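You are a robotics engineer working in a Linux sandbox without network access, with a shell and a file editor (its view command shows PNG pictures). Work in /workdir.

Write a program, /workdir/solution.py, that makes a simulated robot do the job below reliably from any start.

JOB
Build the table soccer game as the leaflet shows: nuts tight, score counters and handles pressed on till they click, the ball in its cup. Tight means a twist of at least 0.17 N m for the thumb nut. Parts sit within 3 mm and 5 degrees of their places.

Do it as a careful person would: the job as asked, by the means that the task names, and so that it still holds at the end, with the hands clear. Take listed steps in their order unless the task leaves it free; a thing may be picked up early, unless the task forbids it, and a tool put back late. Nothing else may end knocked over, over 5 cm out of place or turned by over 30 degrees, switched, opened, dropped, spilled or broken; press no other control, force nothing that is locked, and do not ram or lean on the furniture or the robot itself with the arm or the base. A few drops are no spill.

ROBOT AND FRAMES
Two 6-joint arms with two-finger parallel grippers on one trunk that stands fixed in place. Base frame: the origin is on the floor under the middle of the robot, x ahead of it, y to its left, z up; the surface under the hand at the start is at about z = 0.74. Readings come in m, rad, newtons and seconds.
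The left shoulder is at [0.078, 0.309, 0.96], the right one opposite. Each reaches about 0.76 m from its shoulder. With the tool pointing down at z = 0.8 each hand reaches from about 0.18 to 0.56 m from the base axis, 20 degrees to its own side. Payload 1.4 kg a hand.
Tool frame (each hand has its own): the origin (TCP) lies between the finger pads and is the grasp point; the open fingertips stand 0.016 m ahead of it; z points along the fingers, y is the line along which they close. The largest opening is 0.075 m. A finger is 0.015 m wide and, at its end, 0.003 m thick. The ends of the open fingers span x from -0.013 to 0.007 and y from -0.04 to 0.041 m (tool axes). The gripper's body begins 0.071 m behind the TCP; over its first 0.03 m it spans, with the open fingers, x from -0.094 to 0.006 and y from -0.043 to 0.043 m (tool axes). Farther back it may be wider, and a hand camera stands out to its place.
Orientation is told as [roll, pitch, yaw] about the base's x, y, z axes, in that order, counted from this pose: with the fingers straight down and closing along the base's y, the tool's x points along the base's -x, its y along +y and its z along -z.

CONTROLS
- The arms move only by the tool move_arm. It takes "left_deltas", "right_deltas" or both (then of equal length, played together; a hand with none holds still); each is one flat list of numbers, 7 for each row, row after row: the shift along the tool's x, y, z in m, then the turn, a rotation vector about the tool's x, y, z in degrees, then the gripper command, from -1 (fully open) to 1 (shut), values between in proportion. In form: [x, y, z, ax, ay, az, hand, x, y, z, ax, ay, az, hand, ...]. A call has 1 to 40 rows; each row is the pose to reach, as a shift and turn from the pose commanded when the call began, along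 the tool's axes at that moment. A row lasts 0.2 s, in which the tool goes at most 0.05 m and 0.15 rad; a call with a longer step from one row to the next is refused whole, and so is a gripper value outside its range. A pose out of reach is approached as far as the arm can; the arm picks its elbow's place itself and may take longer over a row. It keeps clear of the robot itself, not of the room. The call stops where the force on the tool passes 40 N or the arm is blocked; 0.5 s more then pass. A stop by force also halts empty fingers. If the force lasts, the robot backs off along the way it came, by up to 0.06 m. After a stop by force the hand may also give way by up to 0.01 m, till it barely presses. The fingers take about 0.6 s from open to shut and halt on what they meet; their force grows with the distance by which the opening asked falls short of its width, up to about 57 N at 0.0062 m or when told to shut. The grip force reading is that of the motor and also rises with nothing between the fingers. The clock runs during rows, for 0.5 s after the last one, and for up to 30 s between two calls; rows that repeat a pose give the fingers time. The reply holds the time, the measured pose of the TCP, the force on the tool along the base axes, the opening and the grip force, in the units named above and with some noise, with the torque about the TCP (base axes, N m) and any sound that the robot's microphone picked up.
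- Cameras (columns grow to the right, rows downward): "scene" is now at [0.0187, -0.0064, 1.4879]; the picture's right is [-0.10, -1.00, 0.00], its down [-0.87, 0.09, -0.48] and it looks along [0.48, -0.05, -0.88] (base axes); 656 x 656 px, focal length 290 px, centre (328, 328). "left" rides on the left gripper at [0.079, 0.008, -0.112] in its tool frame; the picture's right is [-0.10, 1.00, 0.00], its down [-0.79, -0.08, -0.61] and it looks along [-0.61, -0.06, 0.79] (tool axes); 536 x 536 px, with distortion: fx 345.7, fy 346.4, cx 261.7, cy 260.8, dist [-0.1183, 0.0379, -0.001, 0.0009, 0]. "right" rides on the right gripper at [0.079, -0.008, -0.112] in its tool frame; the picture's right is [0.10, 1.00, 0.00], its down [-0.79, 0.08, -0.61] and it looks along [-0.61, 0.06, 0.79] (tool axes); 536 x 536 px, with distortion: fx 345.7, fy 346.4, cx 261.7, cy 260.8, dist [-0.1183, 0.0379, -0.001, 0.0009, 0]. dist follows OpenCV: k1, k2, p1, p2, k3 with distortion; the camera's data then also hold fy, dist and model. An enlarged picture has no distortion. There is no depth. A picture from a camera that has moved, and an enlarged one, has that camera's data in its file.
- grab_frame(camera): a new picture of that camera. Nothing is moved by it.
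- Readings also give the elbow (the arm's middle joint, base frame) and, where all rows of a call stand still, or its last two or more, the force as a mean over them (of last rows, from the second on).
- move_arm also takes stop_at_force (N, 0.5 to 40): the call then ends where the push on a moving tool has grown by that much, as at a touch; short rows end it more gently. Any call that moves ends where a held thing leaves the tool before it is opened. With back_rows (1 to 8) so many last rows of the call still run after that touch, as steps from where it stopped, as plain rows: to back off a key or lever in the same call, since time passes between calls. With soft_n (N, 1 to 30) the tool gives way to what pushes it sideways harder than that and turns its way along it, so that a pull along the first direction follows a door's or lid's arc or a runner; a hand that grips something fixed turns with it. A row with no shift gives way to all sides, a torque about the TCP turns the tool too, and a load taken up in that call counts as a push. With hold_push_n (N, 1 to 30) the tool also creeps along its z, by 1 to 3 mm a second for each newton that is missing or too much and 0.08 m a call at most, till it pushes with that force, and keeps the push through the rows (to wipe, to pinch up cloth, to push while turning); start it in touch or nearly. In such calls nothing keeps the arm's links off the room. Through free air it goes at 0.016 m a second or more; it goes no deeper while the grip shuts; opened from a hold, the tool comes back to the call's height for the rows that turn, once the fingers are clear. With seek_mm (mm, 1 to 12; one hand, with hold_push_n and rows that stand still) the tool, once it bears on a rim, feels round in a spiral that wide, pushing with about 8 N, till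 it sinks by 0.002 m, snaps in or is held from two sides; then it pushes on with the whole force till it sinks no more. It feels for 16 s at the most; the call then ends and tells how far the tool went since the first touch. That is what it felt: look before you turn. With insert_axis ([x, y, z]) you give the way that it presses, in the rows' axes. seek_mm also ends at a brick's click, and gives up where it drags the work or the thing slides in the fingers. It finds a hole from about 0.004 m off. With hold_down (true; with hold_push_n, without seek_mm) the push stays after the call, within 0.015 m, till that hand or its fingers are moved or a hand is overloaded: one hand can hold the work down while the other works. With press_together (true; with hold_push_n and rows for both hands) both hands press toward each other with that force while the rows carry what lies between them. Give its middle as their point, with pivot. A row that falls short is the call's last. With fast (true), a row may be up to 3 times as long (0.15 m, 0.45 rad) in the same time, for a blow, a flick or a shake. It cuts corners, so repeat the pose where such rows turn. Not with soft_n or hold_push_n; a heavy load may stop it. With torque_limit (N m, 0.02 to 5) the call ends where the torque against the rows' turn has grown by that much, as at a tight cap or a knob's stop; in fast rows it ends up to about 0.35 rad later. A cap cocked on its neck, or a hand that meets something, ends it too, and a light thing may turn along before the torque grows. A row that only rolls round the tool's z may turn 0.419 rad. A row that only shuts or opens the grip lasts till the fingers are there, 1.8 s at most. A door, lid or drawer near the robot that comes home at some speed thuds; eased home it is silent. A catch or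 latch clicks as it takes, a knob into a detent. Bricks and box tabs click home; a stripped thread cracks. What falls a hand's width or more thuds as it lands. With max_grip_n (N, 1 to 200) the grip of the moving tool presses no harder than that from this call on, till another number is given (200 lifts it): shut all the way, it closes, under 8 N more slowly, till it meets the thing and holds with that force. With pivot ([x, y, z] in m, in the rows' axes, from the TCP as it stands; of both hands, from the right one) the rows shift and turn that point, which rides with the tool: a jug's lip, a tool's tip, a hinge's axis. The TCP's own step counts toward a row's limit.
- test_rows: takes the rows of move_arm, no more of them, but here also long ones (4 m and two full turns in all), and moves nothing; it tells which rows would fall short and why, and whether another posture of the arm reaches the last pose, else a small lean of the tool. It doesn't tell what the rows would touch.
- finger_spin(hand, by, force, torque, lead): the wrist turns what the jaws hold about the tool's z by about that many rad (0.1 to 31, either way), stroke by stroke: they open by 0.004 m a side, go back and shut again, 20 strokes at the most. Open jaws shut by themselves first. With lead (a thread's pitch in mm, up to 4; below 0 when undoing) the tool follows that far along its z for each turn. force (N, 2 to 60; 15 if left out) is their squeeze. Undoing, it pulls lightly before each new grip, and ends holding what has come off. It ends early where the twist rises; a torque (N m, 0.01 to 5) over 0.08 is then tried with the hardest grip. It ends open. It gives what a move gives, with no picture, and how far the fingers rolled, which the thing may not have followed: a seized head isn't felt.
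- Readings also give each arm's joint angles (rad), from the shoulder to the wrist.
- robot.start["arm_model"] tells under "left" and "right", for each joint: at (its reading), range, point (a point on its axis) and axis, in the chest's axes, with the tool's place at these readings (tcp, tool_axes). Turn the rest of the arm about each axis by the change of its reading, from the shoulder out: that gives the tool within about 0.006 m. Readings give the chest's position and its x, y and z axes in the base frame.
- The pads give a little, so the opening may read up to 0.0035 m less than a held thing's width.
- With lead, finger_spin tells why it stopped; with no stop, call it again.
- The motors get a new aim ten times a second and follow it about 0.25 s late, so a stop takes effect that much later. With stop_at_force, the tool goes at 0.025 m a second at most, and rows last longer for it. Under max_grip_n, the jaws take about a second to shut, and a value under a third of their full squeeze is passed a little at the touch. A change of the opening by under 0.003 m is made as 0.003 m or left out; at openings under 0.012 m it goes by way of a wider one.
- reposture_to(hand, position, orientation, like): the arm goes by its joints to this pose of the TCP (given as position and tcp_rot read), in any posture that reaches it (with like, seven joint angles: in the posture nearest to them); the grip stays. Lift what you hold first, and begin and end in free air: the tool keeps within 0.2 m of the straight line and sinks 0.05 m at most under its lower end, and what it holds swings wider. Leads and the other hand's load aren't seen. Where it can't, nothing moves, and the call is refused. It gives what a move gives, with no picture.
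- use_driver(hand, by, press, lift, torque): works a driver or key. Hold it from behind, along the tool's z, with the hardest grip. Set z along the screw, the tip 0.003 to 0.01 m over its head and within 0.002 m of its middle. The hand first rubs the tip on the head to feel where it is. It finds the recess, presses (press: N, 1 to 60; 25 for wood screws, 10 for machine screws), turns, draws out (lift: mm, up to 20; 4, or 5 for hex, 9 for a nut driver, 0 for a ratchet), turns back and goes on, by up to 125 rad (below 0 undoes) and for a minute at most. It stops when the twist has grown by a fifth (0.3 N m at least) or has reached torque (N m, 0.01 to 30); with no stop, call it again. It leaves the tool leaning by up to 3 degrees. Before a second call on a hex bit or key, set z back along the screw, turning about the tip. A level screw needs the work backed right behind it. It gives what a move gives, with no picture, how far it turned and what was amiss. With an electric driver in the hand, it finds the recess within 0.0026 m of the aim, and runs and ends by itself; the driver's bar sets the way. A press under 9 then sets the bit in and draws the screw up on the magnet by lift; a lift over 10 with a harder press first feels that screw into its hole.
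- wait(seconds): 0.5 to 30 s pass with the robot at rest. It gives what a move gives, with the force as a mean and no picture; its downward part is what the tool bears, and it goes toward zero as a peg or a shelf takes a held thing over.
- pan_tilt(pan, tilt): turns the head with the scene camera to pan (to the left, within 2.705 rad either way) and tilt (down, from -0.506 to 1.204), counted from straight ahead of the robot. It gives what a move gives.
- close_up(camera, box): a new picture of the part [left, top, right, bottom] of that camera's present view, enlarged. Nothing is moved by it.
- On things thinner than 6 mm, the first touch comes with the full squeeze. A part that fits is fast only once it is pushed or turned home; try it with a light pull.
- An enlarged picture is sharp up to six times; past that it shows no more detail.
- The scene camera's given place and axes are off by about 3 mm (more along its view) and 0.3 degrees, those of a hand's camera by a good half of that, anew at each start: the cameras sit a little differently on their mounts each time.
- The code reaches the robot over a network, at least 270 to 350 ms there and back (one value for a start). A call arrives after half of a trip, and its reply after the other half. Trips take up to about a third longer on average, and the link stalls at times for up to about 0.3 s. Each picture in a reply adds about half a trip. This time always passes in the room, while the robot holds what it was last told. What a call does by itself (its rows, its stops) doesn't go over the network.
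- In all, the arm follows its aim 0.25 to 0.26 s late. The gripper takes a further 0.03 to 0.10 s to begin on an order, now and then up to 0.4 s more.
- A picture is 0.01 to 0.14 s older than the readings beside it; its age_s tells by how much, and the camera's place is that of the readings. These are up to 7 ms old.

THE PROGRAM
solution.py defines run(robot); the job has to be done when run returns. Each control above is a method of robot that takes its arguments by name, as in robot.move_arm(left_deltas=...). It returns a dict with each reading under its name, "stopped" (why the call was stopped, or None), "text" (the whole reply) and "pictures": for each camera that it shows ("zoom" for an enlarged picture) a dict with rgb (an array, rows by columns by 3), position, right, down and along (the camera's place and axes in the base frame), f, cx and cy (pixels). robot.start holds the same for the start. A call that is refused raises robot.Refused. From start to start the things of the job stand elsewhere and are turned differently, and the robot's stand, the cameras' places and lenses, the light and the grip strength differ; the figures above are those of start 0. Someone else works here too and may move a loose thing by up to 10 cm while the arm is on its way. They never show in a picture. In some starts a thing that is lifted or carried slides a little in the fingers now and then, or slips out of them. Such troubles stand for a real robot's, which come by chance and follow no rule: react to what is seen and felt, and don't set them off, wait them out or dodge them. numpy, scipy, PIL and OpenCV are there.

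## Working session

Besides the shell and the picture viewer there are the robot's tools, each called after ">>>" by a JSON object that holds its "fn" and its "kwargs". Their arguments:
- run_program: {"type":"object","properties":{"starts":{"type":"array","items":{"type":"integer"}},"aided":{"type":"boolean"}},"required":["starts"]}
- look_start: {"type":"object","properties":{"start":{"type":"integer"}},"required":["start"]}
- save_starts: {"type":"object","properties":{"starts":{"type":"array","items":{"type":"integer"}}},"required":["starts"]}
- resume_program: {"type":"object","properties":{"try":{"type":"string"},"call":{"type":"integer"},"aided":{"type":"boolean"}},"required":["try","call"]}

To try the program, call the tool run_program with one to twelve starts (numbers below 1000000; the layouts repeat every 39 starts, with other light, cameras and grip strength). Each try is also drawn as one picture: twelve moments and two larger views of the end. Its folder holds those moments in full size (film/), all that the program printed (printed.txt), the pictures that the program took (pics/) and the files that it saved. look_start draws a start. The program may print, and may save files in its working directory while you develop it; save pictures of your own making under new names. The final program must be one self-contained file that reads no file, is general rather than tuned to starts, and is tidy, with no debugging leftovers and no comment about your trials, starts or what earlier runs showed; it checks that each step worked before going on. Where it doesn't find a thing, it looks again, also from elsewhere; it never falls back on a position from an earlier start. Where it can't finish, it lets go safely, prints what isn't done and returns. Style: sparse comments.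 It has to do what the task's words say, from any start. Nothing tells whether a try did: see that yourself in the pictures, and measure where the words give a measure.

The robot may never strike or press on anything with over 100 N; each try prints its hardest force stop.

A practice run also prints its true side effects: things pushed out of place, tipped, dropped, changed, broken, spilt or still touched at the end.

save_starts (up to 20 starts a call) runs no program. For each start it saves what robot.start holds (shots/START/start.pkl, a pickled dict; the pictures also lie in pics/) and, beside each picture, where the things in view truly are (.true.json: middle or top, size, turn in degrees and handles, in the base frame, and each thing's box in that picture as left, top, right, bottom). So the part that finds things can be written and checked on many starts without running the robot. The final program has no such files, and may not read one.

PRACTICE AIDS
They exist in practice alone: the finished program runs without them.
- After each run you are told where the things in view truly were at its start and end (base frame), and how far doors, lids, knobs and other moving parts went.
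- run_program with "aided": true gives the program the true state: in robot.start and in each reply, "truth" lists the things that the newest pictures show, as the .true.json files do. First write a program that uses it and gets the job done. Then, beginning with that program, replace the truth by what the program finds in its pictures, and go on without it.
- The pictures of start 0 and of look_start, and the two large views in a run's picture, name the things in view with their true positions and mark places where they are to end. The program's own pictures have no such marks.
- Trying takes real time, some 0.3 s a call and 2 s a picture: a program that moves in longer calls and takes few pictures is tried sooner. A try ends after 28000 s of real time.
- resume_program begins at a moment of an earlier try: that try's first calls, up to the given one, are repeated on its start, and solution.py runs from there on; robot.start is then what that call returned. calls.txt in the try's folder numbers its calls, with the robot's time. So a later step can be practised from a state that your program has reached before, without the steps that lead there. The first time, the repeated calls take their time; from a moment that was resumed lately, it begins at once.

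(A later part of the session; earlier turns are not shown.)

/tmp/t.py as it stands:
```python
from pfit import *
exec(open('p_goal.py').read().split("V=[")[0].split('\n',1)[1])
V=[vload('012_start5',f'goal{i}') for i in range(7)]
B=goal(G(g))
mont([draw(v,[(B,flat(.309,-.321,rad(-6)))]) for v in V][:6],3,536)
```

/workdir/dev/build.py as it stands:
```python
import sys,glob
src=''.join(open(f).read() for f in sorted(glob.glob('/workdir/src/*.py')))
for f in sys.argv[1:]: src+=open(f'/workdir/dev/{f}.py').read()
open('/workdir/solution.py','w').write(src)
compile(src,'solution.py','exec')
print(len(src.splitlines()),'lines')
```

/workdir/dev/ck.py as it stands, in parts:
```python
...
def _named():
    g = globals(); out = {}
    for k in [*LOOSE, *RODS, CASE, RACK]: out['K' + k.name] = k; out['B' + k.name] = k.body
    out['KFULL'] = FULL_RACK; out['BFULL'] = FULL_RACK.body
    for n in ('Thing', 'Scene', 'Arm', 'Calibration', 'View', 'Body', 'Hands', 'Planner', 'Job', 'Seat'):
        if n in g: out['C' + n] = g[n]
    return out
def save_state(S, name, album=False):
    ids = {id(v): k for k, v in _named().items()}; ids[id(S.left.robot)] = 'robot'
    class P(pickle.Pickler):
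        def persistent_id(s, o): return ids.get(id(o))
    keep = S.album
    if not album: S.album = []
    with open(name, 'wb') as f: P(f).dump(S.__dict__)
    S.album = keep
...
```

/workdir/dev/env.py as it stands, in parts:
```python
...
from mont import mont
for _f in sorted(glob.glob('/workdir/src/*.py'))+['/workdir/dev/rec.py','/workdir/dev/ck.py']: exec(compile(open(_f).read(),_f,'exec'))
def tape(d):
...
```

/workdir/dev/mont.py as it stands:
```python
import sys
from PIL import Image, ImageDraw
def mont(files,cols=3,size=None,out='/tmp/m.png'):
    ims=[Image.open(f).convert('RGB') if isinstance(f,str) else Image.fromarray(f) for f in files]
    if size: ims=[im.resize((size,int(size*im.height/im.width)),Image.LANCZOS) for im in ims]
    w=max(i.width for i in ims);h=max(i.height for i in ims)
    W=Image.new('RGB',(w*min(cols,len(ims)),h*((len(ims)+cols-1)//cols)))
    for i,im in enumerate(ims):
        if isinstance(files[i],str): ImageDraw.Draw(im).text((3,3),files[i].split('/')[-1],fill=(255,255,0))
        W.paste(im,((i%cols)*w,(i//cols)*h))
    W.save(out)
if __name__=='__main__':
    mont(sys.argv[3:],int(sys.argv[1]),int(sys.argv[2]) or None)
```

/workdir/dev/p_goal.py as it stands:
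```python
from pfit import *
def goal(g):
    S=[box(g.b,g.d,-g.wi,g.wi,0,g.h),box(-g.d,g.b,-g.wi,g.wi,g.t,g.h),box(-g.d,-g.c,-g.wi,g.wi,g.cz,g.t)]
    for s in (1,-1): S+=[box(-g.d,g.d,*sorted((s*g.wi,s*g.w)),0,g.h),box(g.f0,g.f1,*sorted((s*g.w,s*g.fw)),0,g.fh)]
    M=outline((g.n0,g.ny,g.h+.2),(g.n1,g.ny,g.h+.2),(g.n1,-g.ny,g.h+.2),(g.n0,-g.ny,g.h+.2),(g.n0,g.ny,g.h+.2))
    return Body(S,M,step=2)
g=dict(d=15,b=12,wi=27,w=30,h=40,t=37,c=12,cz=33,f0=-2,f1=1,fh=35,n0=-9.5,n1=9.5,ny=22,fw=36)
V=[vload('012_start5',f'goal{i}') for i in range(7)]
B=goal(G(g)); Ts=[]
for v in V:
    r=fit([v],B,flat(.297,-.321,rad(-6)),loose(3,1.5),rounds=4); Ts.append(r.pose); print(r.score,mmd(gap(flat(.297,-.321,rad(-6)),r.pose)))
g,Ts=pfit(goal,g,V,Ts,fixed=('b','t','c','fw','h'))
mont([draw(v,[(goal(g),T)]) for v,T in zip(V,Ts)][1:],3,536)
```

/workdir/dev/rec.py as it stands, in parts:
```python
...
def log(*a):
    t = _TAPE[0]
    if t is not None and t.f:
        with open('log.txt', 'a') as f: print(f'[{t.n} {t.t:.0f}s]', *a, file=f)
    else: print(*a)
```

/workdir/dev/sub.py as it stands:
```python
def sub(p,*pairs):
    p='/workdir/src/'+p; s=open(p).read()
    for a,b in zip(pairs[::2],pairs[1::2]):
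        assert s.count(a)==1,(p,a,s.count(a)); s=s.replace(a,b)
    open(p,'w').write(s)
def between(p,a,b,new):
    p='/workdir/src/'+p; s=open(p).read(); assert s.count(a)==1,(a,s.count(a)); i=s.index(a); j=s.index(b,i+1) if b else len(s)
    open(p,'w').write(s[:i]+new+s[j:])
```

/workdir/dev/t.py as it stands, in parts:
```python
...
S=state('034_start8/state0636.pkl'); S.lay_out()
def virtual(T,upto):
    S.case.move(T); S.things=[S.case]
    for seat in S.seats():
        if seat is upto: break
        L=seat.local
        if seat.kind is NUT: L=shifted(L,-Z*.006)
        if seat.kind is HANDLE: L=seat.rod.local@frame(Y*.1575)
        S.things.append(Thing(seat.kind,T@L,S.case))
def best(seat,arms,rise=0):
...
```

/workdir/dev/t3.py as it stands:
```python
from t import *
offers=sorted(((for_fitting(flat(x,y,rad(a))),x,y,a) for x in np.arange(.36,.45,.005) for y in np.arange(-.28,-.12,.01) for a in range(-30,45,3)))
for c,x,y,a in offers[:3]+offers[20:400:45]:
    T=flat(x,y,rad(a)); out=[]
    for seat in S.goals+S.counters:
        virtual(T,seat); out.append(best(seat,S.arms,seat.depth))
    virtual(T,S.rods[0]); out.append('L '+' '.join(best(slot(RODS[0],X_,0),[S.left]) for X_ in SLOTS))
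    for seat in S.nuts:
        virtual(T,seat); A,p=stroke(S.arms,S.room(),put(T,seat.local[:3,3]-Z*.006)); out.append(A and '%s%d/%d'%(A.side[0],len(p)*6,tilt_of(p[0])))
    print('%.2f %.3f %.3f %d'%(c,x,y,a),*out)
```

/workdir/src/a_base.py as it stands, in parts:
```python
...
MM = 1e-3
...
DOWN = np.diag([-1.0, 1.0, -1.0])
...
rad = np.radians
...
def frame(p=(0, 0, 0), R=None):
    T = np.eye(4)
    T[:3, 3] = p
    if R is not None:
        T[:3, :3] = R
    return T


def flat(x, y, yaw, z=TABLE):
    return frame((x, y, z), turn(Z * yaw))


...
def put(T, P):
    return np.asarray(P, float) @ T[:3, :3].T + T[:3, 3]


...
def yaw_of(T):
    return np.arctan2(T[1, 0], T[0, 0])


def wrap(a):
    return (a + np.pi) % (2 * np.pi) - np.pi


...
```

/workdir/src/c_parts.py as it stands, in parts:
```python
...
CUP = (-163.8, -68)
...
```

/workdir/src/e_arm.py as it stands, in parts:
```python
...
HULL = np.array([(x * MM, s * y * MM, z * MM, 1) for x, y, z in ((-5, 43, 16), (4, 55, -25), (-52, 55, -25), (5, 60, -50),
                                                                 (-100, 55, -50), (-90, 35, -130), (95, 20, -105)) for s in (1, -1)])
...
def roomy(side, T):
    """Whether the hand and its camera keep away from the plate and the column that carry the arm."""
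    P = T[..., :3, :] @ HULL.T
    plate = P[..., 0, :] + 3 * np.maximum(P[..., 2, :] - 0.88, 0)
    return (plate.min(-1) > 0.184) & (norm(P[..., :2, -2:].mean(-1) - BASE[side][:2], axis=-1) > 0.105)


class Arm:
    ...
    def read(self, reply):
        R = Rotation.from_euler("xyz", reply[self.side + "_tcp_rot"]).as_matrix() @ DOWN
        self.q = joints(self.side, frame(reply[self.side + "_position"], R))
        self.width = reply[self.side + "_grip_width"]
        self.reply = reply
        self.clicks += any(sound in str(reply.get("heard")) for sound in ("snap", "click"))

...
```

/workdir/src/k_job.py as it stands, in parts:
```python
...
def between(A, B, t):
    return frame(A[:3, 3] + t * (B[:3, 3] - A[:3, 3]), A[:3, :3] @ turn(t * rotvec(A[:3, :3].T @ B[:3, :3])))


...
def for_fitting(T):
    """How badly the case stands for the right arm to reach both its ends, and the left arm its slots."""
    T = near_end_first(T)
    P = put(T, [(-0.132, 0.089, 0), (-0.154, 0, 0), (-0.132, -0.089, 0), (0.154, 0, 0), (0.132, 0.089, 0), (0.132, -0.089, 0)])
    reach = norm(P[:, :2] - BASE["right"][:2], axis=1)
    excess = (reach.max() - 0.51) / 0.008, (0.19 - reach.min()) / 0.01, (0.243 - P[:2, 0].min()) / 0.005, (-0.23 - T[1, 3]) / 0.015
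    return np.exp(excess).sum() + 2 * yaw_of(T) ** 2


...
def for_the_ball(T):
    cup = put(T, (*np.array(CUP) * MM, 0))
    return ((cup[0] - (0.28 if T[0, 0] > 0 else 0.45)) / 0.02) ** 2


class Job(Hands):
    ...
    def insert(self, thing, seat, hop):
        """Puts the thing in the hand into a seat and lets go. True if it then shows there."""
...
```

```bash
cd /workdir/dev && python3 - <<'E'
from sub import *
sub('k_job.py','(0.243 - P[:2, 0].min()) / 0.005','(0.246 - P[:3, 0].min()) / 0.005','2 * yaw_of(T) ** 2','6 * (yaw_of(T) - 0.25) ** 2')
E
OMP_NUM_THREADS=1 python3 t3.py; cd /workdir && python3 dev/build.py rec ck x3
```

```text
1.77 0.400 -0.200 12 0.0 0.4 0.0 0.1 L 0.7 0.9 1.4 1.8 l228/14 r246/0 r234/7 r228/7
1.79 0.405 -0.210 12 0.0 0.6 0.0 0.2 L 0.9 1.0 1.4 1.9 l234/7 r246/0 r234/7 r234/7
1.80 0.400 -0.200 15 0.0 0.5 0.0 0.2 L 0.8 0.9 1.2 1.6 r180/0 r246/0 r234/7 r228/7
1.98 0.405 -0.200 12 0.0  -  0.0 0.2 L 0.8 0.9 1.4 1.8 l234/7 r246/0 r216/14 r228/7
2.35 0.400 -0.220 6 0.0 0.2 0.0 0.1 L 0.9 1.0 1.5 2.3 l234/7 r234/0 r234/7 r234/7
2.55 0.410 -0.230 3 0.0 0.4 0.0 0.1 L 0.9 1.4 1.9  -  l234/7 r246/0 r210/14 r228/7
2.97 0.410 -0.220 30 0.0 0.2 0.0 0.1 L 1.3 1.2 1.4 1.4 r192/0 r240/0 r234/7 r162/14
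3.22 0.405 -0.220 -9 0.0 0.1 0.0 0.1 L 0.7 1.4 2.4  -  l228/7 r210/7 r174/14 r234/0
3.42 0.410 -0.240 0 0.0 0.3 0.0 0.1 L 1.0 1.4 2.3  -  l234/7 r234/0 r210/14 r234/7
3.75 0.410 -0.230 -9 0.0 0.2 0.0 0.1 L 0.9 1.5 2.6  -  r228/0 r222/0 r168/14 r234/0
4.00 0.405 -0.180 24 0.0  -  0.0 0.3 L 0.8 0.9 0.9 1.3 r174/0 r246/0 r234/7 r180/14
4.25 0.395 -0.220 0  -  0.1 0.0 0.1 L 0.8 1.1 1.7 2.7 l234/7 r210/7 r234/7 r240/0
2307 lines
```

```bash
cd /workdir/dev && cat > t4.py <<'E'
from t import *
seat=S.cup[0]
for rev in (0,180):
  for a in (-20,-8,0,10):
    for y in (-0.05,-0.15):
      row=[]
      for x in (.375,.39,.41,.43,.45,.47,.49) if not rev else (.29,.31,.33,.35,.375,.39,.41):
        T=flat(x,y,rad(a+rev)); virtual(T,seat); row.append('%.3f:'%put(T,(*np.array(CUP)*MM,0))[0]+best(seat,S.arms,.012))
      print(rev,a,y,*row)
E
OMP_NUM_THREADS=1 python3 t4.py
```

```text
0 -20 -0.05 0.198: -  0.213: -  0.233:3.3(8,25) 0.253:3.5(8,25) 0.273:3.8(8,25) 0.293:0.0(0,0) 0.313:0.1(0,0)
0 -20 -0.15 0.198: -  0.213: -  0.233: -  0.253:5.4(16,7) 0.273:5.4(16,7) 0.293:5.4(16,7) 0.313:0.5(0,14)
0 -8 -0.05 0.203: -  0.218: -  0.238:5.4(16,7) 0.258:5.4(16,7) 0.278:5.4(16,7) 0.298:0.7(0,15) 0.318:1.1(0,21)
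0 -8 -0.15 0.203: -  0.218: -  0.238:5.4(16,7) 0.258:5.4(16,7) 0.278:5.4(16,7) 0.298:0.8(0,14) 0.318:4.0(8,27)
0 0 -0.05 0.211: -  0.226: -  0.246:5.4(16,7) 0.266:5.4(16,7) 0.286:0.2(0,7) 0.306:0.4(0,7) 0.326:0.5(0,14)
0 0 -0.15 0.211: -  0.226: -  0.246:5.4(16,7) 0.266:5.4(16,7) 0.286:5.4(16,7) 0.306:5.4(16,7) 0.326:5.4(16,7)
0 10 -0.05 0.225:3.3(8,25) 0.240:3.3(8,25) 0.260:3.5(8,25) 0.280:0.1(0,7) 0.300:0.1(0,0) 0.320:0.1(0,7) 0.340:0.2(0,7)
0 10 -0.15 0.225:5.4(16,7) 0.240:5.4(16,7) 0.260:5.4(16,7) 0.280:5.4(16,7) 0.300:5.4(16,7) 0.320:5.4(16,7) 0.340:1.8(0,45)
180 -20 -0.05 0.467:0.1(0,7) 0.487:0.3(0,7) 0.507:1.7(4,14) 0.527:2.2(4,14) 0.552:3.6(8,25) 0.567:6.5(16,35) 0.587:6.8(16,35)
180 -20 -0.15 0.467:0.0(0,0) 0.487:0.1(0,7) 0.507:0.1(0,7) 0.527:0.2(0,7) 0.552:1.6(4,14) 0.567:1.9(4,14) 0.587:3.3(8,25)
180 -8 -0.05 0.462:0.3(0,7) 0.482:1.6(4,14) 0.502:1.9(4,14) 0.522:3.3(8,25) 0.547:3.6(8,25) 0.562:6.4(16,35) 0.582:6.4(16,35)
180 -8 -0.15 0.462:0.0(0,0) 0.482:0.1(0,7) 0.502:0.1(0,7) 0.522:0.3(0,7) 0.547:1.7(4,15) 0.562:2.2(4,14) 0.582:3.3(8,25)
180 0 -0.05 0.454:0.1(0,7) 0.474:0.3(0,7) 0.494:1.6(4,14) 0.514:2.0(4,14) 0.539:3.3(8,25) 0.554:3.5(8,25) 0.574:6.4(16,35)
180 0 -0.15 0.454:0.1(0,7) 0.474:0.1(0,7) 0.494:0.1(0,7) 0.514:0.4(0,7) 0.539:1.7(4,14) 0.554:2.2(4,14) 0.574:3.3(8,25)
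180 10 -0.05 0.440:0.1(0,0) 0.460:0.1(0,7) 0.480:0.2(0,7) 0.500:0.5(0,7) 0.525:1.9(4,14) 0.540:3.3(8,25) 0.560:3.4(8,25)
180 10 -0.15 0.440:0.1(0,7) 0.460:0.1(0,7) 0.480:0.1(0,7) 0.500:0.4(0,7) 0.525:1.7(4,14) 0.540:2.1(4,14) 0.560:3.3(8,25)
```

```bash
cd /workdir/dev && cat > t4.py <<'E'
from t import *
seat=S.cup[0]
for rev,As,ys,xs in ((0,(5,15,25,40,-35,-50),(0,-0.05,-.1),(.4,.42,.44,.46)),(180,(-30,-10,10,30,50),(-0.1,-0.2,-.27),(.35,.375,.40))):
  for a in As:
    for y in ys:
      row=[]
      for x in xs:
        T=flat(x,y,rad(a+rev)); virtual(T,seat); row.append('%.3f:'%put(T,(*np.array(CUP)*MM,0))[0]+best(seat,S.arms,.012))
      print(rev,a,y,*row)
E
OMP_NUM_THREADS=1 python3 t4.py
```

```text
0 5 0 0.243:3.9(8,25) 0.263:4.5(12,14) 0.283:0.3(0,7) 0.303:0.2(0,7)
0 5 -0.05 0.243:3.5(8,25) 0.263:3.7(8,25) 0.283:0.2(0,7) 0.303:0.1(0,7)
0 5 -0.1 0.243:5.4(16,7) 0.263:5.4(16,7) 0.283:5.4(16,7) 0.303:0.4(0,14)
0 15 0 0.259:3.2(8,25) 0.279:1.5(4,14) 0.299:0.0(0,0) 0.319:0.0(0,0)
0 15 -0.05 0.259:3.7(8,25) 0.279:2.0(4,14) 0.299:0.2(0,7) 0.319:0.4(0,7)
0 15 -0.1 0.259:5.4(16,7) 0.279:5.4(16,7) 0.299:5.4(16,7) 0.319:5.4(16,7)
0 25 0 0.280:1.6(4,15) 0.300:0.1(0,0) 0.320:0.1(0,0) 0.340:0.3(0,7)
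0 25 -0.05 0.280:5.4(16,7) 0.300:5.4(16,7) 0.320:5.4(16,7) 0.340:1.7(0,45)
0 25 -0.1 0.280:5.4(16,7) 0.300:5.4(16,7) 0.320:5.4(16,7) 0.340:1.8(0,45)
0 40 0 0.318:1.7(0,45) 0.338:1.7(0,45) 0.358:1.7(0,45) 0.378:1.7(0,45)
0 40 -0.05 0.318:1.8(0,45) 0.338:1.7(0,45) 0.358:1.7(0,45) 0.378:1.7(0,45)
0 40 -0.1 0.318:1.8(0,45) 0.338:1.7(0,45) 0.358:1.7(0,45) 0.378:1.7(0,45)
0 -35 0 0.227: -  0.247:3.2(8,25) 0.267:3.2(8,25) 0.287:1.5(4,14)
0 -35 -0.05 0.227: -  0.247:3.2(8,25) 0.267:3.2(8,25) 0.287:1.5(4,14)
0 -35 -0.1 0.227: -  0.247:3.2(8,25) 0.267:3.2(8,25) 0.287:1.5(4,14)
0 -50 0 0.243:5.5(16,14) 0.263:3.2(8,25) 0.283:1.5(4,14) 0.303:0.0(0,0)
0 -50 -0.05 0.243:5.5(16,14) 0.263:3.2(8,25) 0.283:1.5(4,14) 0.303:0.0(0,0)
0 -50 -0.1 0.243:5.5(16,14) 0.263:3.2(8,25) 0.283:1.5(4,14) 0.303:0.0(0,0)
180 -30 -0.1 0.526:0.2(0,7) 0.551:1.8(4,14) 0.576:3.4(8,25)
180 -30 -0.2 0.526:0.1(0,7) 0.551:0.2(0,7) 0.576:1.7(4,14)
180 -30 -0.27 0.526:0.1(0,7) 0.551:0.2(0,7) 0.576:1.6(4,14)
180 -10 -0.1 0.523:1.7(4,14) 0.548:3.3(8,25) 0.573:3.5(8,25)
180 -10 -0.2 0.523:0.1(0,7) 0.548:0.6(0,7) 0.573:1.8(4,14)
180 -10 -0.27 0.523:0.1(0,7) 0.548:0.2(0,7) 0.573:1.6(4,14)
180 10 -0.1 0.500:1.8(4,14) 0.525:3.3(8,25) 0.550:3.5(8,25)
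180 10 -0.2 0.500:0.1(0,7) 0.525:0.5(0,7) 0.550:1.7(4,14)
180 10 -0.27 0.500:0.1(0,7) 0.525:0.1(0,7) 0.550:0.5(0,7)
180 30 -0.1 0.458:0.1(0,7) 0.483:0.2(0,7) 0.508:1.7(4,14)
180 30 -0.2 0.458:0.1(0,7) 0.483:0.2(0,7) 0.508:0.7(0,7)
180 30 -0.27 0.458:0.0(0,0) 0.483:0.1(0,7) 0.508:0.1(0,7)
180 50 -0.1 0.403:0.0(0,0) 0.428:0.0(0,0) 0.453:0.0(0,0)
180 50 -0.2 0.403:0.0(0,0) 0.428:0.1(0,7) 0.453:0.1(0,7)
180 50 -0.27 0.403:0.0(0,0) 0.428:0.0(0,0) 0.453:0.0(0,0)
```

```bash
cd /workdir/dev && python3 - <<'E'
from sub import *
between('k_job.py','def for_the_ball(T):','class Job(','''def for_the_ball(T):
    """How badly the case stands for a hand to reach the cup with its body clear of the end wall."""
    x, y, yaw = (0.46, -0.03, 10) if T[0, 0] > 0 else (0.35, -0.24, 195)
    return ((T[0, 3] - x) / 0.02) ** 2 + ((T[1, 3] - y) / 0.04) ** 2 + (wrap(yaw_of(T) - rad(yaw)) / rad(10)) ** 2


''')
E
cd /workdir && python3 dev/build.py rec ck x3
```

```text
2308 lines
```

>>> {"fn": "run_program", "kwargs": {"starts": [0,1,8,15]}}

```text
start 0: the program crashed; ended at 300 s after 131 calls; force stops 0; side effects: none; picture: runs/039_start0/film.png
truly, at the start (base frame, m): soccer game case middle [0.509, -0.195, 0.781], turned -90.0 degrees; red defense rod middle [0.52, 0.379, 0.776], turned -87.0 degrees; blue attack rod middle [0.514, 0.289, 0.776], turned -95.0 degrees; red attack rod middle [0.524, 0.424, 0.776], turned -95.0 degrees; blue defense rod middle [0.517, 0.334, 0.776], turned -87.0 degrees; goal middle [0.298, -0.094, 0.76], turned 92.0 degrees; side rail middle [0.505, -0.058, 0.746], turned -95.0 degrees; goal middle [0.376, -0.514, 0.76], turned 162.0 degrees; side rail middle [0.504, -0.417, 0.746], turned -93.0 degrees; rod handle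 middle [0.347, 0.053, 0.75], turned 179.0 degrees; thumb nut middle [0.551, 0.213, 0.746], turned 43.0 degrees; rod handle middle [0.39, 0.025, 0.75], turned 0.0 degrees; thumb nut middle [0.473, 0.196, 0.746], turned -85.0 degrees; rod handle middle [0.468, 0.054, 0.75], turned -172.0 degrees; thumb nut middle [0.299, 0.194, 0.746], turned 44.0 degrees; rod handle middle [0.51, 0.025, 0.75], turned 0.0 degrees
truly, at the end (base frame, m): soccer game case middle [0.408, -0.208, 0.781], turned -87.0 degrees; red defense rod middle [0.52, 0.379, 0.776], turned -87.0 degrees; blue attack rod middle [0.514, 0.289, 0.776], turned -95.0 degrees; red attack rod middle [0.524, 0.424, 0.776], turned -95.0 degrees; blue defense rod middle [0.517, 0.334, 0.776], turned -87.0 degrees; goal middle [0.315, 0.307, 0.76], turned 91.0 degrees; side rail middle [0.505, -0.058, 0.746], turned -95.0 degrees; goal middle [0.255, -0.216, 0.774], turned 93.0 degrees; side rail middle [0.504, -0.417, 0.746], turned -93.0 degrees; small ball middle [0.631, -0.369, 0.751], turned -8.0 degrees; rod handle middle [0.347, 0.053, 0.75], turned 179.0 degrees; thumb nut middle [0.551, 0.213, 0.746], turned 43.0 degrees; rod handle middle [0.39, 0.025, 0.75], turned 0.0 degrees; thumb nut middle [0.473, 0.196, 0.746], turned -85.0 degrees; rod handle middle [0.468, 0.054, 0.75], turned -172.0 degrees; thumb nut middle [0.299, 0.194, 0.746], turned 44.0 degrees
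heckpoint
    save_state(S, f'state{t.n:04d}.pkl', album); log('CHECKPOINT', t.n)
    ~~~~~~~~~~^^^^^^^^^^^^^^^^^^^^^^^^^^^^^^^^^
  File "solution.py", line 2271, in save_state
    with open(name, 'wb') as f: P(f).dump(S.__dict__)
                                ~~~~~~~~~^^^^^^^^^^^^
_pickle.PicklingError: Can't pickle <function for_fitting at 0x7fd69126ccc0>: import of module '<run_path>' failed

Traceback (most recent call last):
  File "solution.py", line 2304, in run
    S.build()
    ~~~~~~~^^
  File "solution.py", line 1953, in build
    self.complete(seat)
    ~~~~~~~~~~~~~^^^^^^
  File "solution.py", line 1970, in complete
    checkpoint(self)
    ~~~~~~~~~~^^^^^^
  File "solution.py", line 2280, in checkpoint
    save_state(S, f'state{t.n:04d}.pkl', album); log('CHECKPOINT', t.n)
    ~~~~~~~~~~^^^^^^^^^^^^^^^^^^^^^^^^^^^^^^^^^
  File "solution.py", line 2271, in save_state
    with open(name, 'wb') as f: P(f).dump(S.__dict__)
                                ~~~~~~~~~^^^^^^^^^^^^
_pickle.PicklingError: Can't pickle <function for_fitting at 0x7fd69126ccc0>: import of module '<run_path>' failed

During handling of the above exception, another exception occurred:

Traceback (most recent call last):
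  File "solution.py", line 2308, in run
    log(traceback.format_exc()); print(traceback.format_exc()[-400:]); checkpoint(S)
                                                                       ~~~~~~~~~~^^^
  File "solution.py", line 2280, in checkpoint
    save_state(S, f'state{t.n:04d}.pkl', album); log('CHECKPOINT', t.n)
    ~~~~~~~~~~^^^^^^^^^^^^^^^^^^^^^^^^^^^^^^^^^
  File "solution.py", line 2271, in save_state
    with open(name, 'wb') as f: P(f).dump(S.__dict__)
                                ~~~~~~~~~^^^^^^^^^^^^
_pickle.PicklingError: Can't pickle <function for_fitting at 0x7fd69126ccc0>: import of module '<run_path>' failed

start 1: the program crashed; ended at 494 s after 217 calls; force stops 0; side effects: none; picture: runs/039_start1/film.png
truly, at the start (base frame, m): soccer game case middle [0.501, -0.101, 0.781], turned -88.0 degrees; red defense rod middle [0.441, 0.47, 0.776], turned -137.0 degrees; blue attack rod middle [0.466, 0.383, 0.776], turned -138.0 degrees; red attack rod middle [0.428, 0.513, 0.776], turned -138.0 degrees; blue defense rod middle [0.453, 0.427, 0.776], turned -137.0 degrees; goal middle [0.304, -0.313, 0.76], turned -34.0 degrees; side rail middle [0.441, 0.275, 0.746], turned -90.0 degrees; goal middle [0.393, -0.292, 0.76], turned -99.0 degrees; side rail middle [0.471, -0.404, 0.746], turned 102.0 degrees; small ball middle [0.279, -0.142, 0.751], turned 128.0 degrees; rod handle middle [0.297, 0.061, 0.75], turned 164.0 degrees; thumb nut middle [0.288, 0.146, 0.746], turned 56.0 degrees; rod handle middle [0.375, 0.158, 0.75], turned -6.0 degrees; thumb nut middle [0.527, 0.2, 0.746], turned 167.0 degrees; rod handle middle [0.444, 0.108, 0.75], turned -162.0 degrees; thumb nut middle [0.648, 0.205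, 0.746], turned -88.0 degrees
truly, at the end (base frame, m): soccer game case middle [0.398, -0.152, 0.781], turned -75.0 degrees; red defense rod middle [0.441, 0.47, 0.776], turned -137.0 degrees; blue attack rod middle [0.466, 0.383, 0.776], turned -138.0 degrees; red attack rod middle [0.428, 0.513, 0.776], turned -138.0 degrees; blue defense rod middle [0.453, 0.427, 0.776], turned -137.0 degrees; goal middle [0.32, -0.357, 0.76], turned -29.0 degrees; side rail middle [0.441, 0.275, 0.746], turned -90.0 degrees; goal middle [0.25, -0.191, 0.774], turned 105.0 degrees; side rail middle [0.471, -0.404, 0.746], turned 102.0 degrees; rod handle middle [0.375, 0.158, 0.75], turned -6.0 degrees; thumb nut middle [0.527, 0.2, 0.746], turned 167.0 degrees; rod handle middle [0.444, 0.108, 0.75], turned -162.0 degrees; rod handle middle [0.507, 0.062, 0.75], turned 20.0 degrees; thumb nut middle [0.432, 0.205, 0.746], turned 173.0 degrees; red score counter middle [0.626, 0.091, 0.747], turned -101.0 degrees; ball ring middle [0.51, -0.265, 0.744], turned 180.0 degrees
goal: it did not go in
heckpoint
    save_state(S, f'state{t.n:04d}.pkl', album); log('CHECKPOINT', t.n)
    ~~~~~~~~~~^^^^^^^^^^^^^^^^^^^^^^^^^^^^^^^^^
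  File "solution.py", line 2271, in save_state
    with open(name, 'wb') as f: P(f).dump(S.__dict__)
                                ~~~~~~~~~^^^^^^^^^^^^
_pickle.PicklingError: Can't pickle <function for_fitting at 0x7ffa633a8cc0>: import of module '<run_path>' failed

Traceback (most recent call last):
  File "solution.py", line 2304, in run
    S.build()
    ~~~~~~~^^
  File "solution.py", line 1953, in build
    self.complete(seat)
    ~~~~~~~~~~~~~^^^^^^
  File "solution.py", line 1970, in complete
    checkpoint(self)
    ~~~~~~~~~~^^^^^^
  File "solution.py", line 2280, in checkpoint
    save_state(S, f'state{t.n:04d}.pkl', album); log('CHECKPOINT', t.n)
    ~~~~~~~~~~^^^^^^^^^^^^^^^^^^^^^^^^^^^^^^^^^
  File "solution.py", line 2271, in save_state
    with open(name, 'wb') as f: P(f).dump(S.__dict__)
                                ~~~~~~~~~^^^^^^^^^^^^
_pickle.PicklingError: Can't pickle <function for_fitting at 0x7ffa633a8cc0>: import of module '<run_path>' failed

During handling of the above exception, another exception occurred:

Traceback (most recent call last):
  File "solution.py", line 2308, in run
    log(traceback.format_exc()); print(traceback.format_exc()[-400:]); checkpoint(S)
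                                                                       ~~~~~~~~~~^^^
  File "solution.py", line 2280, in checkpoint
    save_state(S, f'state{t.n:04d}.pkl', album); log('CHECKPOINT', t.n)
    ~~~~~~~~~~^^^^^^^^^^^^^^^^^^^^^^^^^^^^^^^^^
  File "solution.py", line 2271, in save_state
    with open(name, 'wb') as f: P(f).dump(S.__dict__)
                                ~~~~~~~~~^^^^^^^^^^^^
_pickle.PicklingError: Can't pickle <function for_fitting at 0x7ffa633a8cc0>: import of module '<run_path>' failed

start 8: the program crashed; ended at 354 s after 159 calls; force stops 0; side effects: none; picture: runs/039_start8/film.png
truly, at the start (base frame, m): soccer game case middle [0.468, -0.149, 0.781], turned -88.0 degrees; red defense rod middle [0.456, 0.432, 0.776], turned -137.0 degrees; blue attack rod middle [0.484, 0.347, 0.776], turned -137.0 degrees; red attack rod middle [0.442, 0.475, 0.776], turned -137.0 degrees; blue defense rod middle [0.47, 0.39, 0.776], turned -137.0 degrees; goal middle [0.253, -0.159, 0.76], turned 83.0 degrees; side rail middle [0.435, 0.175, 0.746], turned -106.0 degrees; goal middle [0.528, -0.34, 0.76], turned 35.0 degrees; side rail middle [0.45, -0.435, 0.746], turned 83.0 degrees; small ball middle [0.34, -0.353, 0.751], turned -102.0 degrees; rod handle middle [0.285, 0.057, 0.75], turned -159.0 degrees; thumb nut middle [0.559, 0.001, 0.746], turned -71.0 degrees; rod handle middle [0.34, 0.075, 0.75], turned 0.0 degrees; thumb nut middle [0.344, -0.001, 0.746], turned -173.0 degrees; rod handle middle [0.404, 0.043, 0.75], turned -163.0 degrees; thumb nut middle [0.243, 0.141, 0.746], turned 106.0 degrees
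truly, at the end (base frame, m): soccer game case middle [0.391, -0.191, 0.781], turned -77.0 degrees; red defense rod middle [0.456, 0.432, 0.776], turned -137.0 degrees; blue attack rod middle [0.484, 0.347, 0.776], turned -137.0 degrees; red attack rod middle [0.442, 0.475, 0.776], turned -137.0 degrees; blue defense rod middle [0.47, 0.39, 0.776], turned -137.0 degrees; goal middle [0.255, 0.298, 0.76], turned -90.0 degrees; side rail middle [0.435, 0.175, 0.746], turned -106.0 degrees; goal middle [0.242, -0.223, 0.774], turned 103.0 degrees; side rail middle [0.45, -0.435, 0.746], turned 83.0 degrees; small ball middle [0.34, -0.353, 0.751], turned -102.0 degrees; rod handle middle [0.285, 0.057, 0.75], turned -159.0 degrees; thumb nut middle [0.559, 0.001, 0.746], turned -71.0 degrees; rod handle middle [0.34, 0.075, 0.75], turned 0.0 degrees; thumb nut middle [0.344, -0.001, 0.746], turned -173.0 degrees; rod handle middle [0.404, 0.043, 0.75], turned -163.0 degrees; thumb nut middle [0.243, 0.141, 0.746], turned 106.0 degrees
goal: a move was cut short
heckpoint
    save_state(S, f'state{t.n:04d}.pkl', album); log('CHECKPOINT', t.n)
    ~~~~~~~~~~^^^^^^^^^^^^^^^^^^^^^^^^^^^^^^^^^
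  File "solution.py", line 2271, in save_state
    with open(name, 'wb') as f: P(f).dump(S.__dict__)
                                ~~~~~~~~~^^^^^^^^^^^^
_pickle.PicklingError: Can't pickle <function for_fitting at 0x7f01d6870cc0>: import of module '<run_path>' failed

Traceback (most recent call last):
  File "solution.py", line 2304, in run
    S.build()
    ~~~~~~~^^
  File "solution.py", line 1953, in build
    self.complete(seat)
    ~~~~~~~~~~~~~^^^^^^
  File "solution.py", line 1970, in complete
    checkpoint(self)
    ~~~~~~~~~~^^^^^^
  File "solution.py", line 2280, in checkpoint
    save_state(S, f'state{t.n:04d}.pkl', album); log('CHECKPOINT', t.n)
    ~~~~~~~~~~^^^^^^^^^^^^^^^^^^^^^^^^^^^^^^^^^
  File "solution.py", line 2271, in save_state
    with open(name, 'wb') as f: P(f).dump(S.__dict__)
                                ~~~~~~~~~^^^^^^^^^^^^
_pickle.PicklingError: Can't pickle <function for_fitting at 0x7f01d6870cc0>: import of module '<run_path>' failed

During handling of the above exception, another exception occurred:

Traceback (most recent call last):
  File "solution.py", line 2308, in run
    log(traceback.format_exc()); print(traceback.format_exc()[-400:]); checkpoint(S)
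                                                                       ~~~~~~~~~~^^^
  File "solution.py", line 2280, in checkpoint
    save_state(S, f'state{t.n:04d}.pkl', album); log('CHECKPOINT', t.n)
    ~~~~~~~~~~^^^^^^^^^^^^^^^^^^^^^^^^^^^^^^^^^
  File "solution.py", line 2271, in save_state
    with open(name, 'wb') as f: P(f).dump(S.__dict__)
                                ~~~~~~~~~^^^^^^^^^^^^
_pickle.PicklingError: Can't pickle <function for_fitting at 0x7f01d6870cc0>: import of module '<run_path>' failed

start 15: the program crashed; ended at 265 s after 112 calls; force stops 0; side effects: none; picture: runs/039_start15/film.png
truly, at the start (base frame, m): soccer game case middle [0.51, -0.156, 0.781], turned 92.0 degrees; red defense rod middle [0.6, 0.41, 0.776], turned -85.0 degrees; blue attack rod middle [0.592, 0.321, 0.776], turned -95.0 degrees; red attack rod middle [0.604, 0.455, 0.776], turned -95.0 degrees; blue defense rod middle [0.596, 0.366, 0.776], turned -85.0 degrees; goal middle [0.504, -0.553, 0.76], turned 6.0 degrees; side rail middle [0.492, 0.219, 0.746], turned -96.0 degrees; goal middle [0.494, -0.496, 0.76], turned 10.0 degrees; side rail middle [0.469, -0.436, 0.746], turned -94.0 degrees; small ball middle [0.414, -0.352, 0.751], turned -108.0 degrees; rod handle middle [0.426, 0.116, 0.75], turned -160.0 degrees; thumb nut middle [0.297, 0.161, 0.746], turned 117.0 degrees; rod handle middle [0.341, -0.008, 0.75], turned -18.0 degrees; thumb nut middle [0.368, 0.333, 0.746], turned -65.0 degrees; rod handle middle [0.451, 0.022, 0.75], turned 156.0 degrees; rod handle middle [0.506, 0.006, 0.75], turned -11.0 degrees
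truly, at the end (base frame, m): soccer game case middle [0.399, -0.21, 0.781], turned 93.0 degrees; red defense rod middle [0.6, 0.41, 0.776], turned -85.0 degrees; blue attack rod middle [0.592, 0.321, 0.776], turned -95.0 degrees; red attack rod middle [0.604, 0.455, 0.776], turned -95.0 degrees; blue defense rod middle [0.596, 0.366, 0.776], turned -85.0 degrees; goal middle [0.504, -0.553, 0.76], turned 6.0 degrees; side rail middle [0.492, 0.219, 0.746], turned -96.0 degrees; goal middle [0.552, -0.201, 0.774], turned -87.0 degrees; side rail middle [0.469, -0.436, 0.746], turned -94.0 degrees; small ball middle [0.414, -0.352, 0.751], turned -108.0 degrees; rod handle middle [0.426, 0.116, 0.75], turned -160.0 degrees; thumb nut middle [0.297, 0.161, 0.746], turned 117.0 degrees; rod handle middle [0.341, -0.008, 0.75], turned -18.0 degrees; thumb nut middle [0.368, 0.333, 0.746], turned -65.0 degrees; rod handle middle [0.451, 0.022, 0.75], turned 156.0 degrees; rod handle middle [0.506, 0.006, 0.75], turned -11.0 degrees
heckpoint
    save_state(S, f'state{t.n:04d}.pkl', album); log('CHECKPOINT', t.n)
    ~~~~~~~~~~^^^^^^^^^^^^^^^^^^^^^^^^^^^^^^^^^
  File "solution.py", line 2271, in save_state
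    with open(name, 'wb') as f: P(f).dump(S.__dict__)
                                ~~~~~~~~~^^^^^^^^^^^^
_pickle.PicklingError: Can't pickle <function for_fitting at 0x7fa48f638cc0>: import of module '<run_path>' failed

Traceback (most recent call last):
  File "solution.py", line 2304, in run
    S.build()
    ~~~~~~~^^
  File "solution.py", line 1953, in build
    self.complete(seat)
    ~~~~~~~~~~~~~^^^^^^
  File "solution.py", line 1970, in complete
    checkpoint(self)
    ~~~~~~~~~~^^^^^^
  File "solution.py", line 2280, in checkpoint
    save_state(S, f'state{t.n:04d}.pkl', album); log('CHECKPOINT', t.n)
    ~~~~~~~~~~^^^^^^^^^^^^^^^^^^^^^^^^^^^^^^^^^
  File "solution.py", line 2271, in save_state
    with open(name, 'wb') as f: P(f).dump(S.__dict__)
                                ~~~~~~~~~^^^^^^^^^^^^
_pickle.PicklingError: Can't pickle <function for_fitting at 0x7fa48f638cc0>: import of module '<run_path>' failed

During handling of the above exception, another exception occurred:

Traceback (most recent call last):
  File "solution.py", line 2308, in run
    log(traceback.format_exc()); print(traceback.format_exc()[-400:]); checkpoint(S)
                                                                       ~~~~~~~~~~^^^
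  File "solution.py", line 2280, in checkpoint
    save_state(S, f'state{t.n:04d}.pkl', album); log('CHECKPOINT', t.n)
    ~~~~~~~~~~^^^^^^^^^^^^^^^^^^^^^^^^^^^^^^^^^
  File "solution.py", line 2271, in save_state
    with open(name, 'wb') as f: P(f).dump(S.__dict__)
                                ~~~~~~~~~^^^^^^^^^^^^
_pickle.PicklingError: Can't pickle <function for_fitting at 0x7fa48f638cc0>: import of module '<run_path>' failed
```

```bash
cd /workdir && python3 - <<'E'
s=open('dev/ck.py').read()
s=s.replace("'Job', 'Seat'):","'Job', 'Seat', 'Hop', 'for_fitting', 'for_pressing', 'for_the_ball'):")
s=s.replace("    save_state(S, f'state{t.n:04d}.pkl', album); log('CHECKPOINT', t.n)","    try: save_state(S, f'state{t.n:04d}.pkl', album); log('CHECKPOINT', t.n)\n    except Exception as e: log('CHECKPOINT FAILED', e)")
open('dev/ck.py','w').write(s)
E
for s in 1 8; do grep -v "  fit \|found \|^  File\|^    " runs/039_start$s/log.txt | cut -c1-170 | head -120; echo; done
```

```text
[67 148s] CHECKPOINT 67
[67 148s] stand 5.402027398814458 [ 400. -170.] 12.0
[67 148s] route goal 1 hops 3.3 right 8 checks [ 310. -375.] tilts 0.0 0.0
[73 180s]   hover [ 1.33 -0.7  -0.65  0.33  0.15 -0.07]
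[74 186s]   at grasp [ 0.11  0.15  1.81  0.02  0.01 -0.03]
[77 190s]   width 29.7 30.0 [ 0.56  0.3   2.09  0.13  0.13 -0.15]
[80 196s]   laid [ 0.52  0.31 -0.37 -0.03  0.23 -0.06]
[83 201s] route ball 1 hops 3.2 left 54 checks [325. 195.] tilts 0.0 0.0
[89 215s]   hover [ 3.07 -0.38 -0.74  0.29  0.11  0.18]
[90 222s]   at grasp [-0.84  0.12 -0.49  0.11  0.07 -0.13]
[92 225s]   width 20.9 22.0 [-0.78  0.34 -0.27  0.05  0.07 -0.13]
[95 236s]   laid [-0.91 -0.8  -0.3  -0.57  0.17 -0.09]
[98 240s] route goal 1 hops 3.4 right 6 checks [ 415. -345.] tilts 0.0 0.0
[104 255s]   hover [ 0.66  2.99  0.41 -0.35  0.44 -0.03]
[105 262s]   at grasp [-0.51 -0.69 -1.66 -0.29  0.21 -0.08]
[107 265s]   width 29.5 30.0 [-0.45 -0.9  -0.84 -0.17  0.04 -0.19]
[110 273s]   laid [ 0.67  0.31 -0.93  0.13 -0.02  0.17]
[113 277s] route case 1 hops 2.1 right 4 checks [ 400. -170.] tilts 0.0 0.0
[118 286s]   hover [ 0.8  -0.25 -0.9   0.23 -0.16  0.06]
[120 299s]   at grasp [ 0.64  0.35  0.01  0.04  0.14 -0.03]
[122 301s]   width 11.9 15.0 [ 0.77 -0.25 -0.24  0.38  0.17  0.09]
[143 332s] case off [-5.33  0.13  0.    0.    0.   -0.01] 2.8422438224708997 2.945255320586992
[143 332s] route goal 2 hops 4.1 right 12 checks [ 310. -360.] tilts 0.0 0.0
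[143 332s] route goal 1 hops 4.0 right 4 checks [ 243.82 -203.04] tilts 35.0 35.0
[145 338s]   face goal 1.0 True
[145 338s] route goal 2 hops 4.1 right 12 checks [ 310. -360.] tilts 0.0 0.0
[145 338s] route goal 1 hops 2.1 right 4 checks [ 243.82 -203.04] tilts 7.0 7.0
[150 350s]   hover [ 1.93 -1.53  0.05  0.13 -0.1   0.41]
[151 357s]   at grasp [-0.23  0.93 -0.81 -0.04  0.24  0.  ]
[154 360s]   width 29.5 30.0 [-0.31  1.14 -0.   -0.08  0.18 -0.11]
[160 371s]   peck 0 sunk -2.4 track [-2.24 -0.9  -0.9 ] off [ 3.89  1.35 46.44  0.31 -1.27 -2.08]
[163 376s]   peck 0 sunk -1.9 track [-0.52  0.09 -0.76] off [ 1.4   0.08 45.93  0.17 -0.72  0.1 ]
[166 382s]   peck 7 sunk 6.2 track [-1.57  0.1  -6.42] off [ 1.58 -0.44 37.83 -0.03 -0.29  2.28]
[167 387s]   slide 5.9
[168 391s]   slide 5.3
[169 395s]   slide 4.5
[170 399s]   slide 4.1
[171 401s] TROUBLE it did not go in
[179 416s]   laid [ 0.04 -0.68 -0.36 -0.18 -0.02 -0.5 ]
[184 424s] route goal 2 hops 4.2 right 36 checks [ 310. -360.] tilts 0.0 0.0
[184 424s] route goal 1 hops 2.1 right 4 checks [ 243.51 -201.73] tilts 7.0 7.0
[189 435s]   hover [ 1.89 -2.49  0.28  0.1   0.03  0.35]
[190 442s]   at grasp [1.   0.57 1.98 0.09 0.3  0.03]
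[193 445s]   width 29.5 30.0 [ 0.97  1.27  2.   -0.19  0.28 -0.02]
[199 455s]   peck 0 sunk -1.2 track [-3.34 -1.34 -2.07] off [ 3.78  0.59 45.2   0.15 -0.29  1.66]
[202 461s]   peck 0 sunk -2.9 track [-1.36  0.38 -0.34] off [ 3.11 -1.29 46.86  0.16 -1.44 -1.65]
[205 466s]   peck 0 sunk -2.4 track [ 1.36  0.2  -0.85] off [-0.58  0.41 46.4  -0.08 -0.78  0.05]
[208 472s]   peck 7 sunk 6.8 track [ 0.05 -0.25 -6.77] off [ 1.    0.16 37.21  0.49 -0.89  0.01]
[209 477s]   slide 6.3
[210 481s]   slide 5.3
[211 485s]   slide 5.1
[212 489s]   slide -2.3
[217 493s] seated goal [-0.1  -0.32 -0.25  0.08 -0.11 -0.08] 0.78
[217 493s] DONE goal
[217 493s] Traceback (most recent call last):
_pickle.PicklingError: Can't pickle <function for_fitting at 0x7ffa633a8cc0>: import of module '<run_path>' failed


[64 135s] CHECKPOINT 64
[64 135s] stand 2.888394417597116 [ 400. -190.] 12.0
[64 135s] route goal 1 hops 3.1 left 6 checks [265. 300.] tilts 7.0 7.0
[69 167s]   hover [ 2.22 -2.06  0.6   0.28  0.2   0.6 ]
[70 174s]   at grasp [ 0.15  1.66 -1.98 -0.05  0.26 -0.11]
[72 176s]   width 29.4 30.0 [-0.22  1.43 -0.72 -0.05  0.2  -0.11]
[76 189s]   laid [-4.68  0.27  0.28 -0.02  1.09  0.12]
[79 193s] route case 1 hops 2.0 right 4 checks [ 400. -190.] tilts 0.0 0.0
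[85 207s]   hover [ 0.54  0.06 -0.08  0.27  0.03  0.21]
[87 220s]   at grasp [ 0.34  1.2  -0.44 -0.19 -0.08 -0.15]
[89 223s]   width 11.700000000000001 15.0 [ 0.13 -0.51 -0.52  0.22 -0.16 -0.09]
[107 248s] case off [-6.17  1.36  0.    0.    0.    0.27] 2.76174233711044 1.9190894038141066
[107 248s] route goal 2 hops 6.2 right 30 checks [ 535. -345.] tilts 7.0 7.0
[107 248s] route goal 2 hops 6.2 left 42 checks [280. -45.] tilts 0.0 0.0
[110 256s]   face goal -1.0 False
[110 256s] route goal 2 hops 6.2 right 30 checks [ 535. -345.] tilts 7.0 7.0
[110 256s] route goal 2 hops 6.2 left 42 checks [280. -45.] tilts 0.0 0.0
[111 260s] ["left hand out of reach, approached as far as the arm can: row 8 (row 8: the arm would meet the robot's body; short by 0.004 m and 0.14 rad)"]
[114 264s] ["left hand out of reach, approached as far as the arm can: row 3 (row 3: the arm would meet the robot's body; short by 0.002 m and 0.07 rad)"]
[114 264s] TROUBLE a move was cut short
[125 280s] route goal 2 hops 6.2 right 24 checks [ 535. -345.] tilts 7.0 7.0
[125 280s] route goal 2 hops 6.2 left 62 checks [280. -45.] tilts 0.0 0.0
[127 286s]   face goal -1.0 False
[127 286s] route goal 1 hops 4.0 right 4 checks [ 242.56 -222.03] tilts 35.0 35.0
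[127 286s] route goal 2 hops 6.2 left 58 checks [280. -45.] tilts 0.0 0.0
[131 297s] route goal 2 hops 6.2 left 30 checks [280. -45.] tilts 0.0 0.0
[131 297s] route goal 1 hops 4.0 right 4 checks [ 242.56 -222.03] tilts 35.0 35.0
[133 303s]   face goal 1.0 False
[133 303s] route goal 2 hops 6.2 left 34 checks [280. -45.] tilts 0.0 0.0
[133 303s] route goal 1 hops 4.0 right 4 checks [ 242.56 -222.03] tilts 35.0 35.0
[138 314s]   hover [ 1.64 -0.93  0.25  0.12 -0.08  0.35]
[139 320s]   at grasp [-0.58  0.3  -0.61 -0.21 -0.04 -0.02]
[141 323s]   width 29.4 30.0 [-0.83 -0.02 -0.68 -0.18 -0.04 -0.06]
[147 333s]   peck 0 sunk -2.0 track [-1.36  0.09 -1.32] off [ 2.09 -0.75 45.95  0.28 -0.57  0.  ]
[150 338s]   peck 0 sunk -2.6 track [-0.24 -0.46 -0.22] off [ 0.47 -0.53 46.62  0.12 -0.5   0.09]
[153 344s]   peck 7 sunk 6.7 track [ 0.82  0.26 -6.67] off [-0.33 -1.59 37.33  0.07 -0.49  0.14]
[154 349s]   slide -0.5
[159 353s] seated goal [ 0.22 -0.24 -0.08 -0.1  -0.09  0.48] 0.85
[159 353s] DONE goal
[159 353s] Traceback (most recent call last):
_pickle.PicklingError: Can't pickle <function for_fitting at 0x7f01d6870cc0>: import of module '<run_path>' failed
```

```bash
cd /workdir/dev && cat tq.py; cat > /tmp/q.py <<'E'
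import sys; sys.path.insert(0,'/workdir/dev')
from env import *
T=tape('/workdir/runs/039_start8')
for i in range(109,116):
    n,k,r=T[i]
    print(i,n,{a:(len(b)//7 if isinstance(b,list) else b) for a,b in k.items()}, r.get('left_position'), np.degrees(r.get('left_joint angles',[0])).round())
    if n=='move_arm' and 'left_deltas' in k:
        R=Rotation.from_euler("xyz", r["left_tcp_rot"]).as_matrix() @ DOWN; P=frame(r['left_position'],R)
        Q=P[:3]@HULL.T; print('   plate',(Q[0]+3*np.maximum(Q[2]-.88,0)).min(), 'cam',Q[:,-2:].mean(1), roomy('left',P), 'z',P[:3,2],'x',P[:3,0])
E
OMP_NUM_THREADS=1 python3 /tmp/q.py
```

```text
# tq.py RUN from to : print calls
from env import *
T=tape('/workdir/runs/'+sys.argv[1]); a,b=int(sys.argv[2]),int(sys.argv[3])
for i in range(a,min(b+1,len(T))):
    n,k,r=T[i]
    if n=='close_up' or isinstance(r,str): print(i,n); continue
    for s in ('left','right'):
        if s+'_deltas' in k or k.get('hand')==s:
            d=np.reshape(k.get(s+'_deltas',np.zeros(7)),(-1,7))
            print(i,n[:6],s[0],len(d),'t %.1f'%r['time'],'d',d[-1,:3]*1000,d[-1,3:6],'q',np.degrees(np.array(r[s+'_joint angles'])[[0,1,3,4,5,6]]),'p',np.array(r[s+'_position'])*1000,'F',r[s+'_contact_force'],'w',r[s+'_grip_width'],{x:y for x,y in k.items() if 'deltas' not in x and x not in('like','position','orientation')} or '')
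109 move_arm {'left_deltas': 15} [0.2324, 0.2725, 0.8482] [ 19. -23.   0. 153.  37. 112.  58.]
   plate 0.18540438882425023 cam [0.13 0.18 0.9 ] True z [ 0.31  0.3  -0.9 ] x [-0.68 -0.59 -0.43]
110 close_up {'camera': 'left', 'box': 0} None [0.]
111 move_arm {'left_deltas': 30} [0.2209, 0.2816, 0.8708] [ 17. -22.   0. 147.  45. 108.  32.]
   plate 0.2165426588863857 cam [0.11 0.23 0.94] False z [ 0.24  0.25 -0.94] x [-0.92 -0.24 -0.3 ]
112 move_arm {'left_deltas': 4} [0.2225, 0.2813, 0.9145] [ 17. -26.   0. 139.  56. 108.  31.]
   plate 0.2859092357134101 cam [0.11 0.23 0.98] False z [ 0.26  0.24 -0.94] x [-0.92 -0.23 -0.31]
113 reposture_to {'hand': 'left', 'position': 0, 'like': 1, 'orientation': 0} [0.2225, 0.281, 0.9144] [ 17. -26.   0. 139.  56. 108.  31.]
114 move_arm {'left_deltas': 25} [0.2198, 0.2862, 0.9137] [ 16. -24.   0. 138.  57. 106.  21.]
   plate 0.26650441922414636 cam [0.1  0.26 0.99] False z [ 0.23  0.23 -0.95] x [-0.97 -0.07 -0.25]
115 move_arm {'left_deltas': 2} [0.2198, 0.2862, 0.9137] [ 16. -24.   0. 138.  57. 106.  21.]
   plate 0.26650441922414636 cam [0.1  0.26 0.99] False z [ 0.23  0.23 -0.95] x [-0.97 -0.07 -0.25]
```

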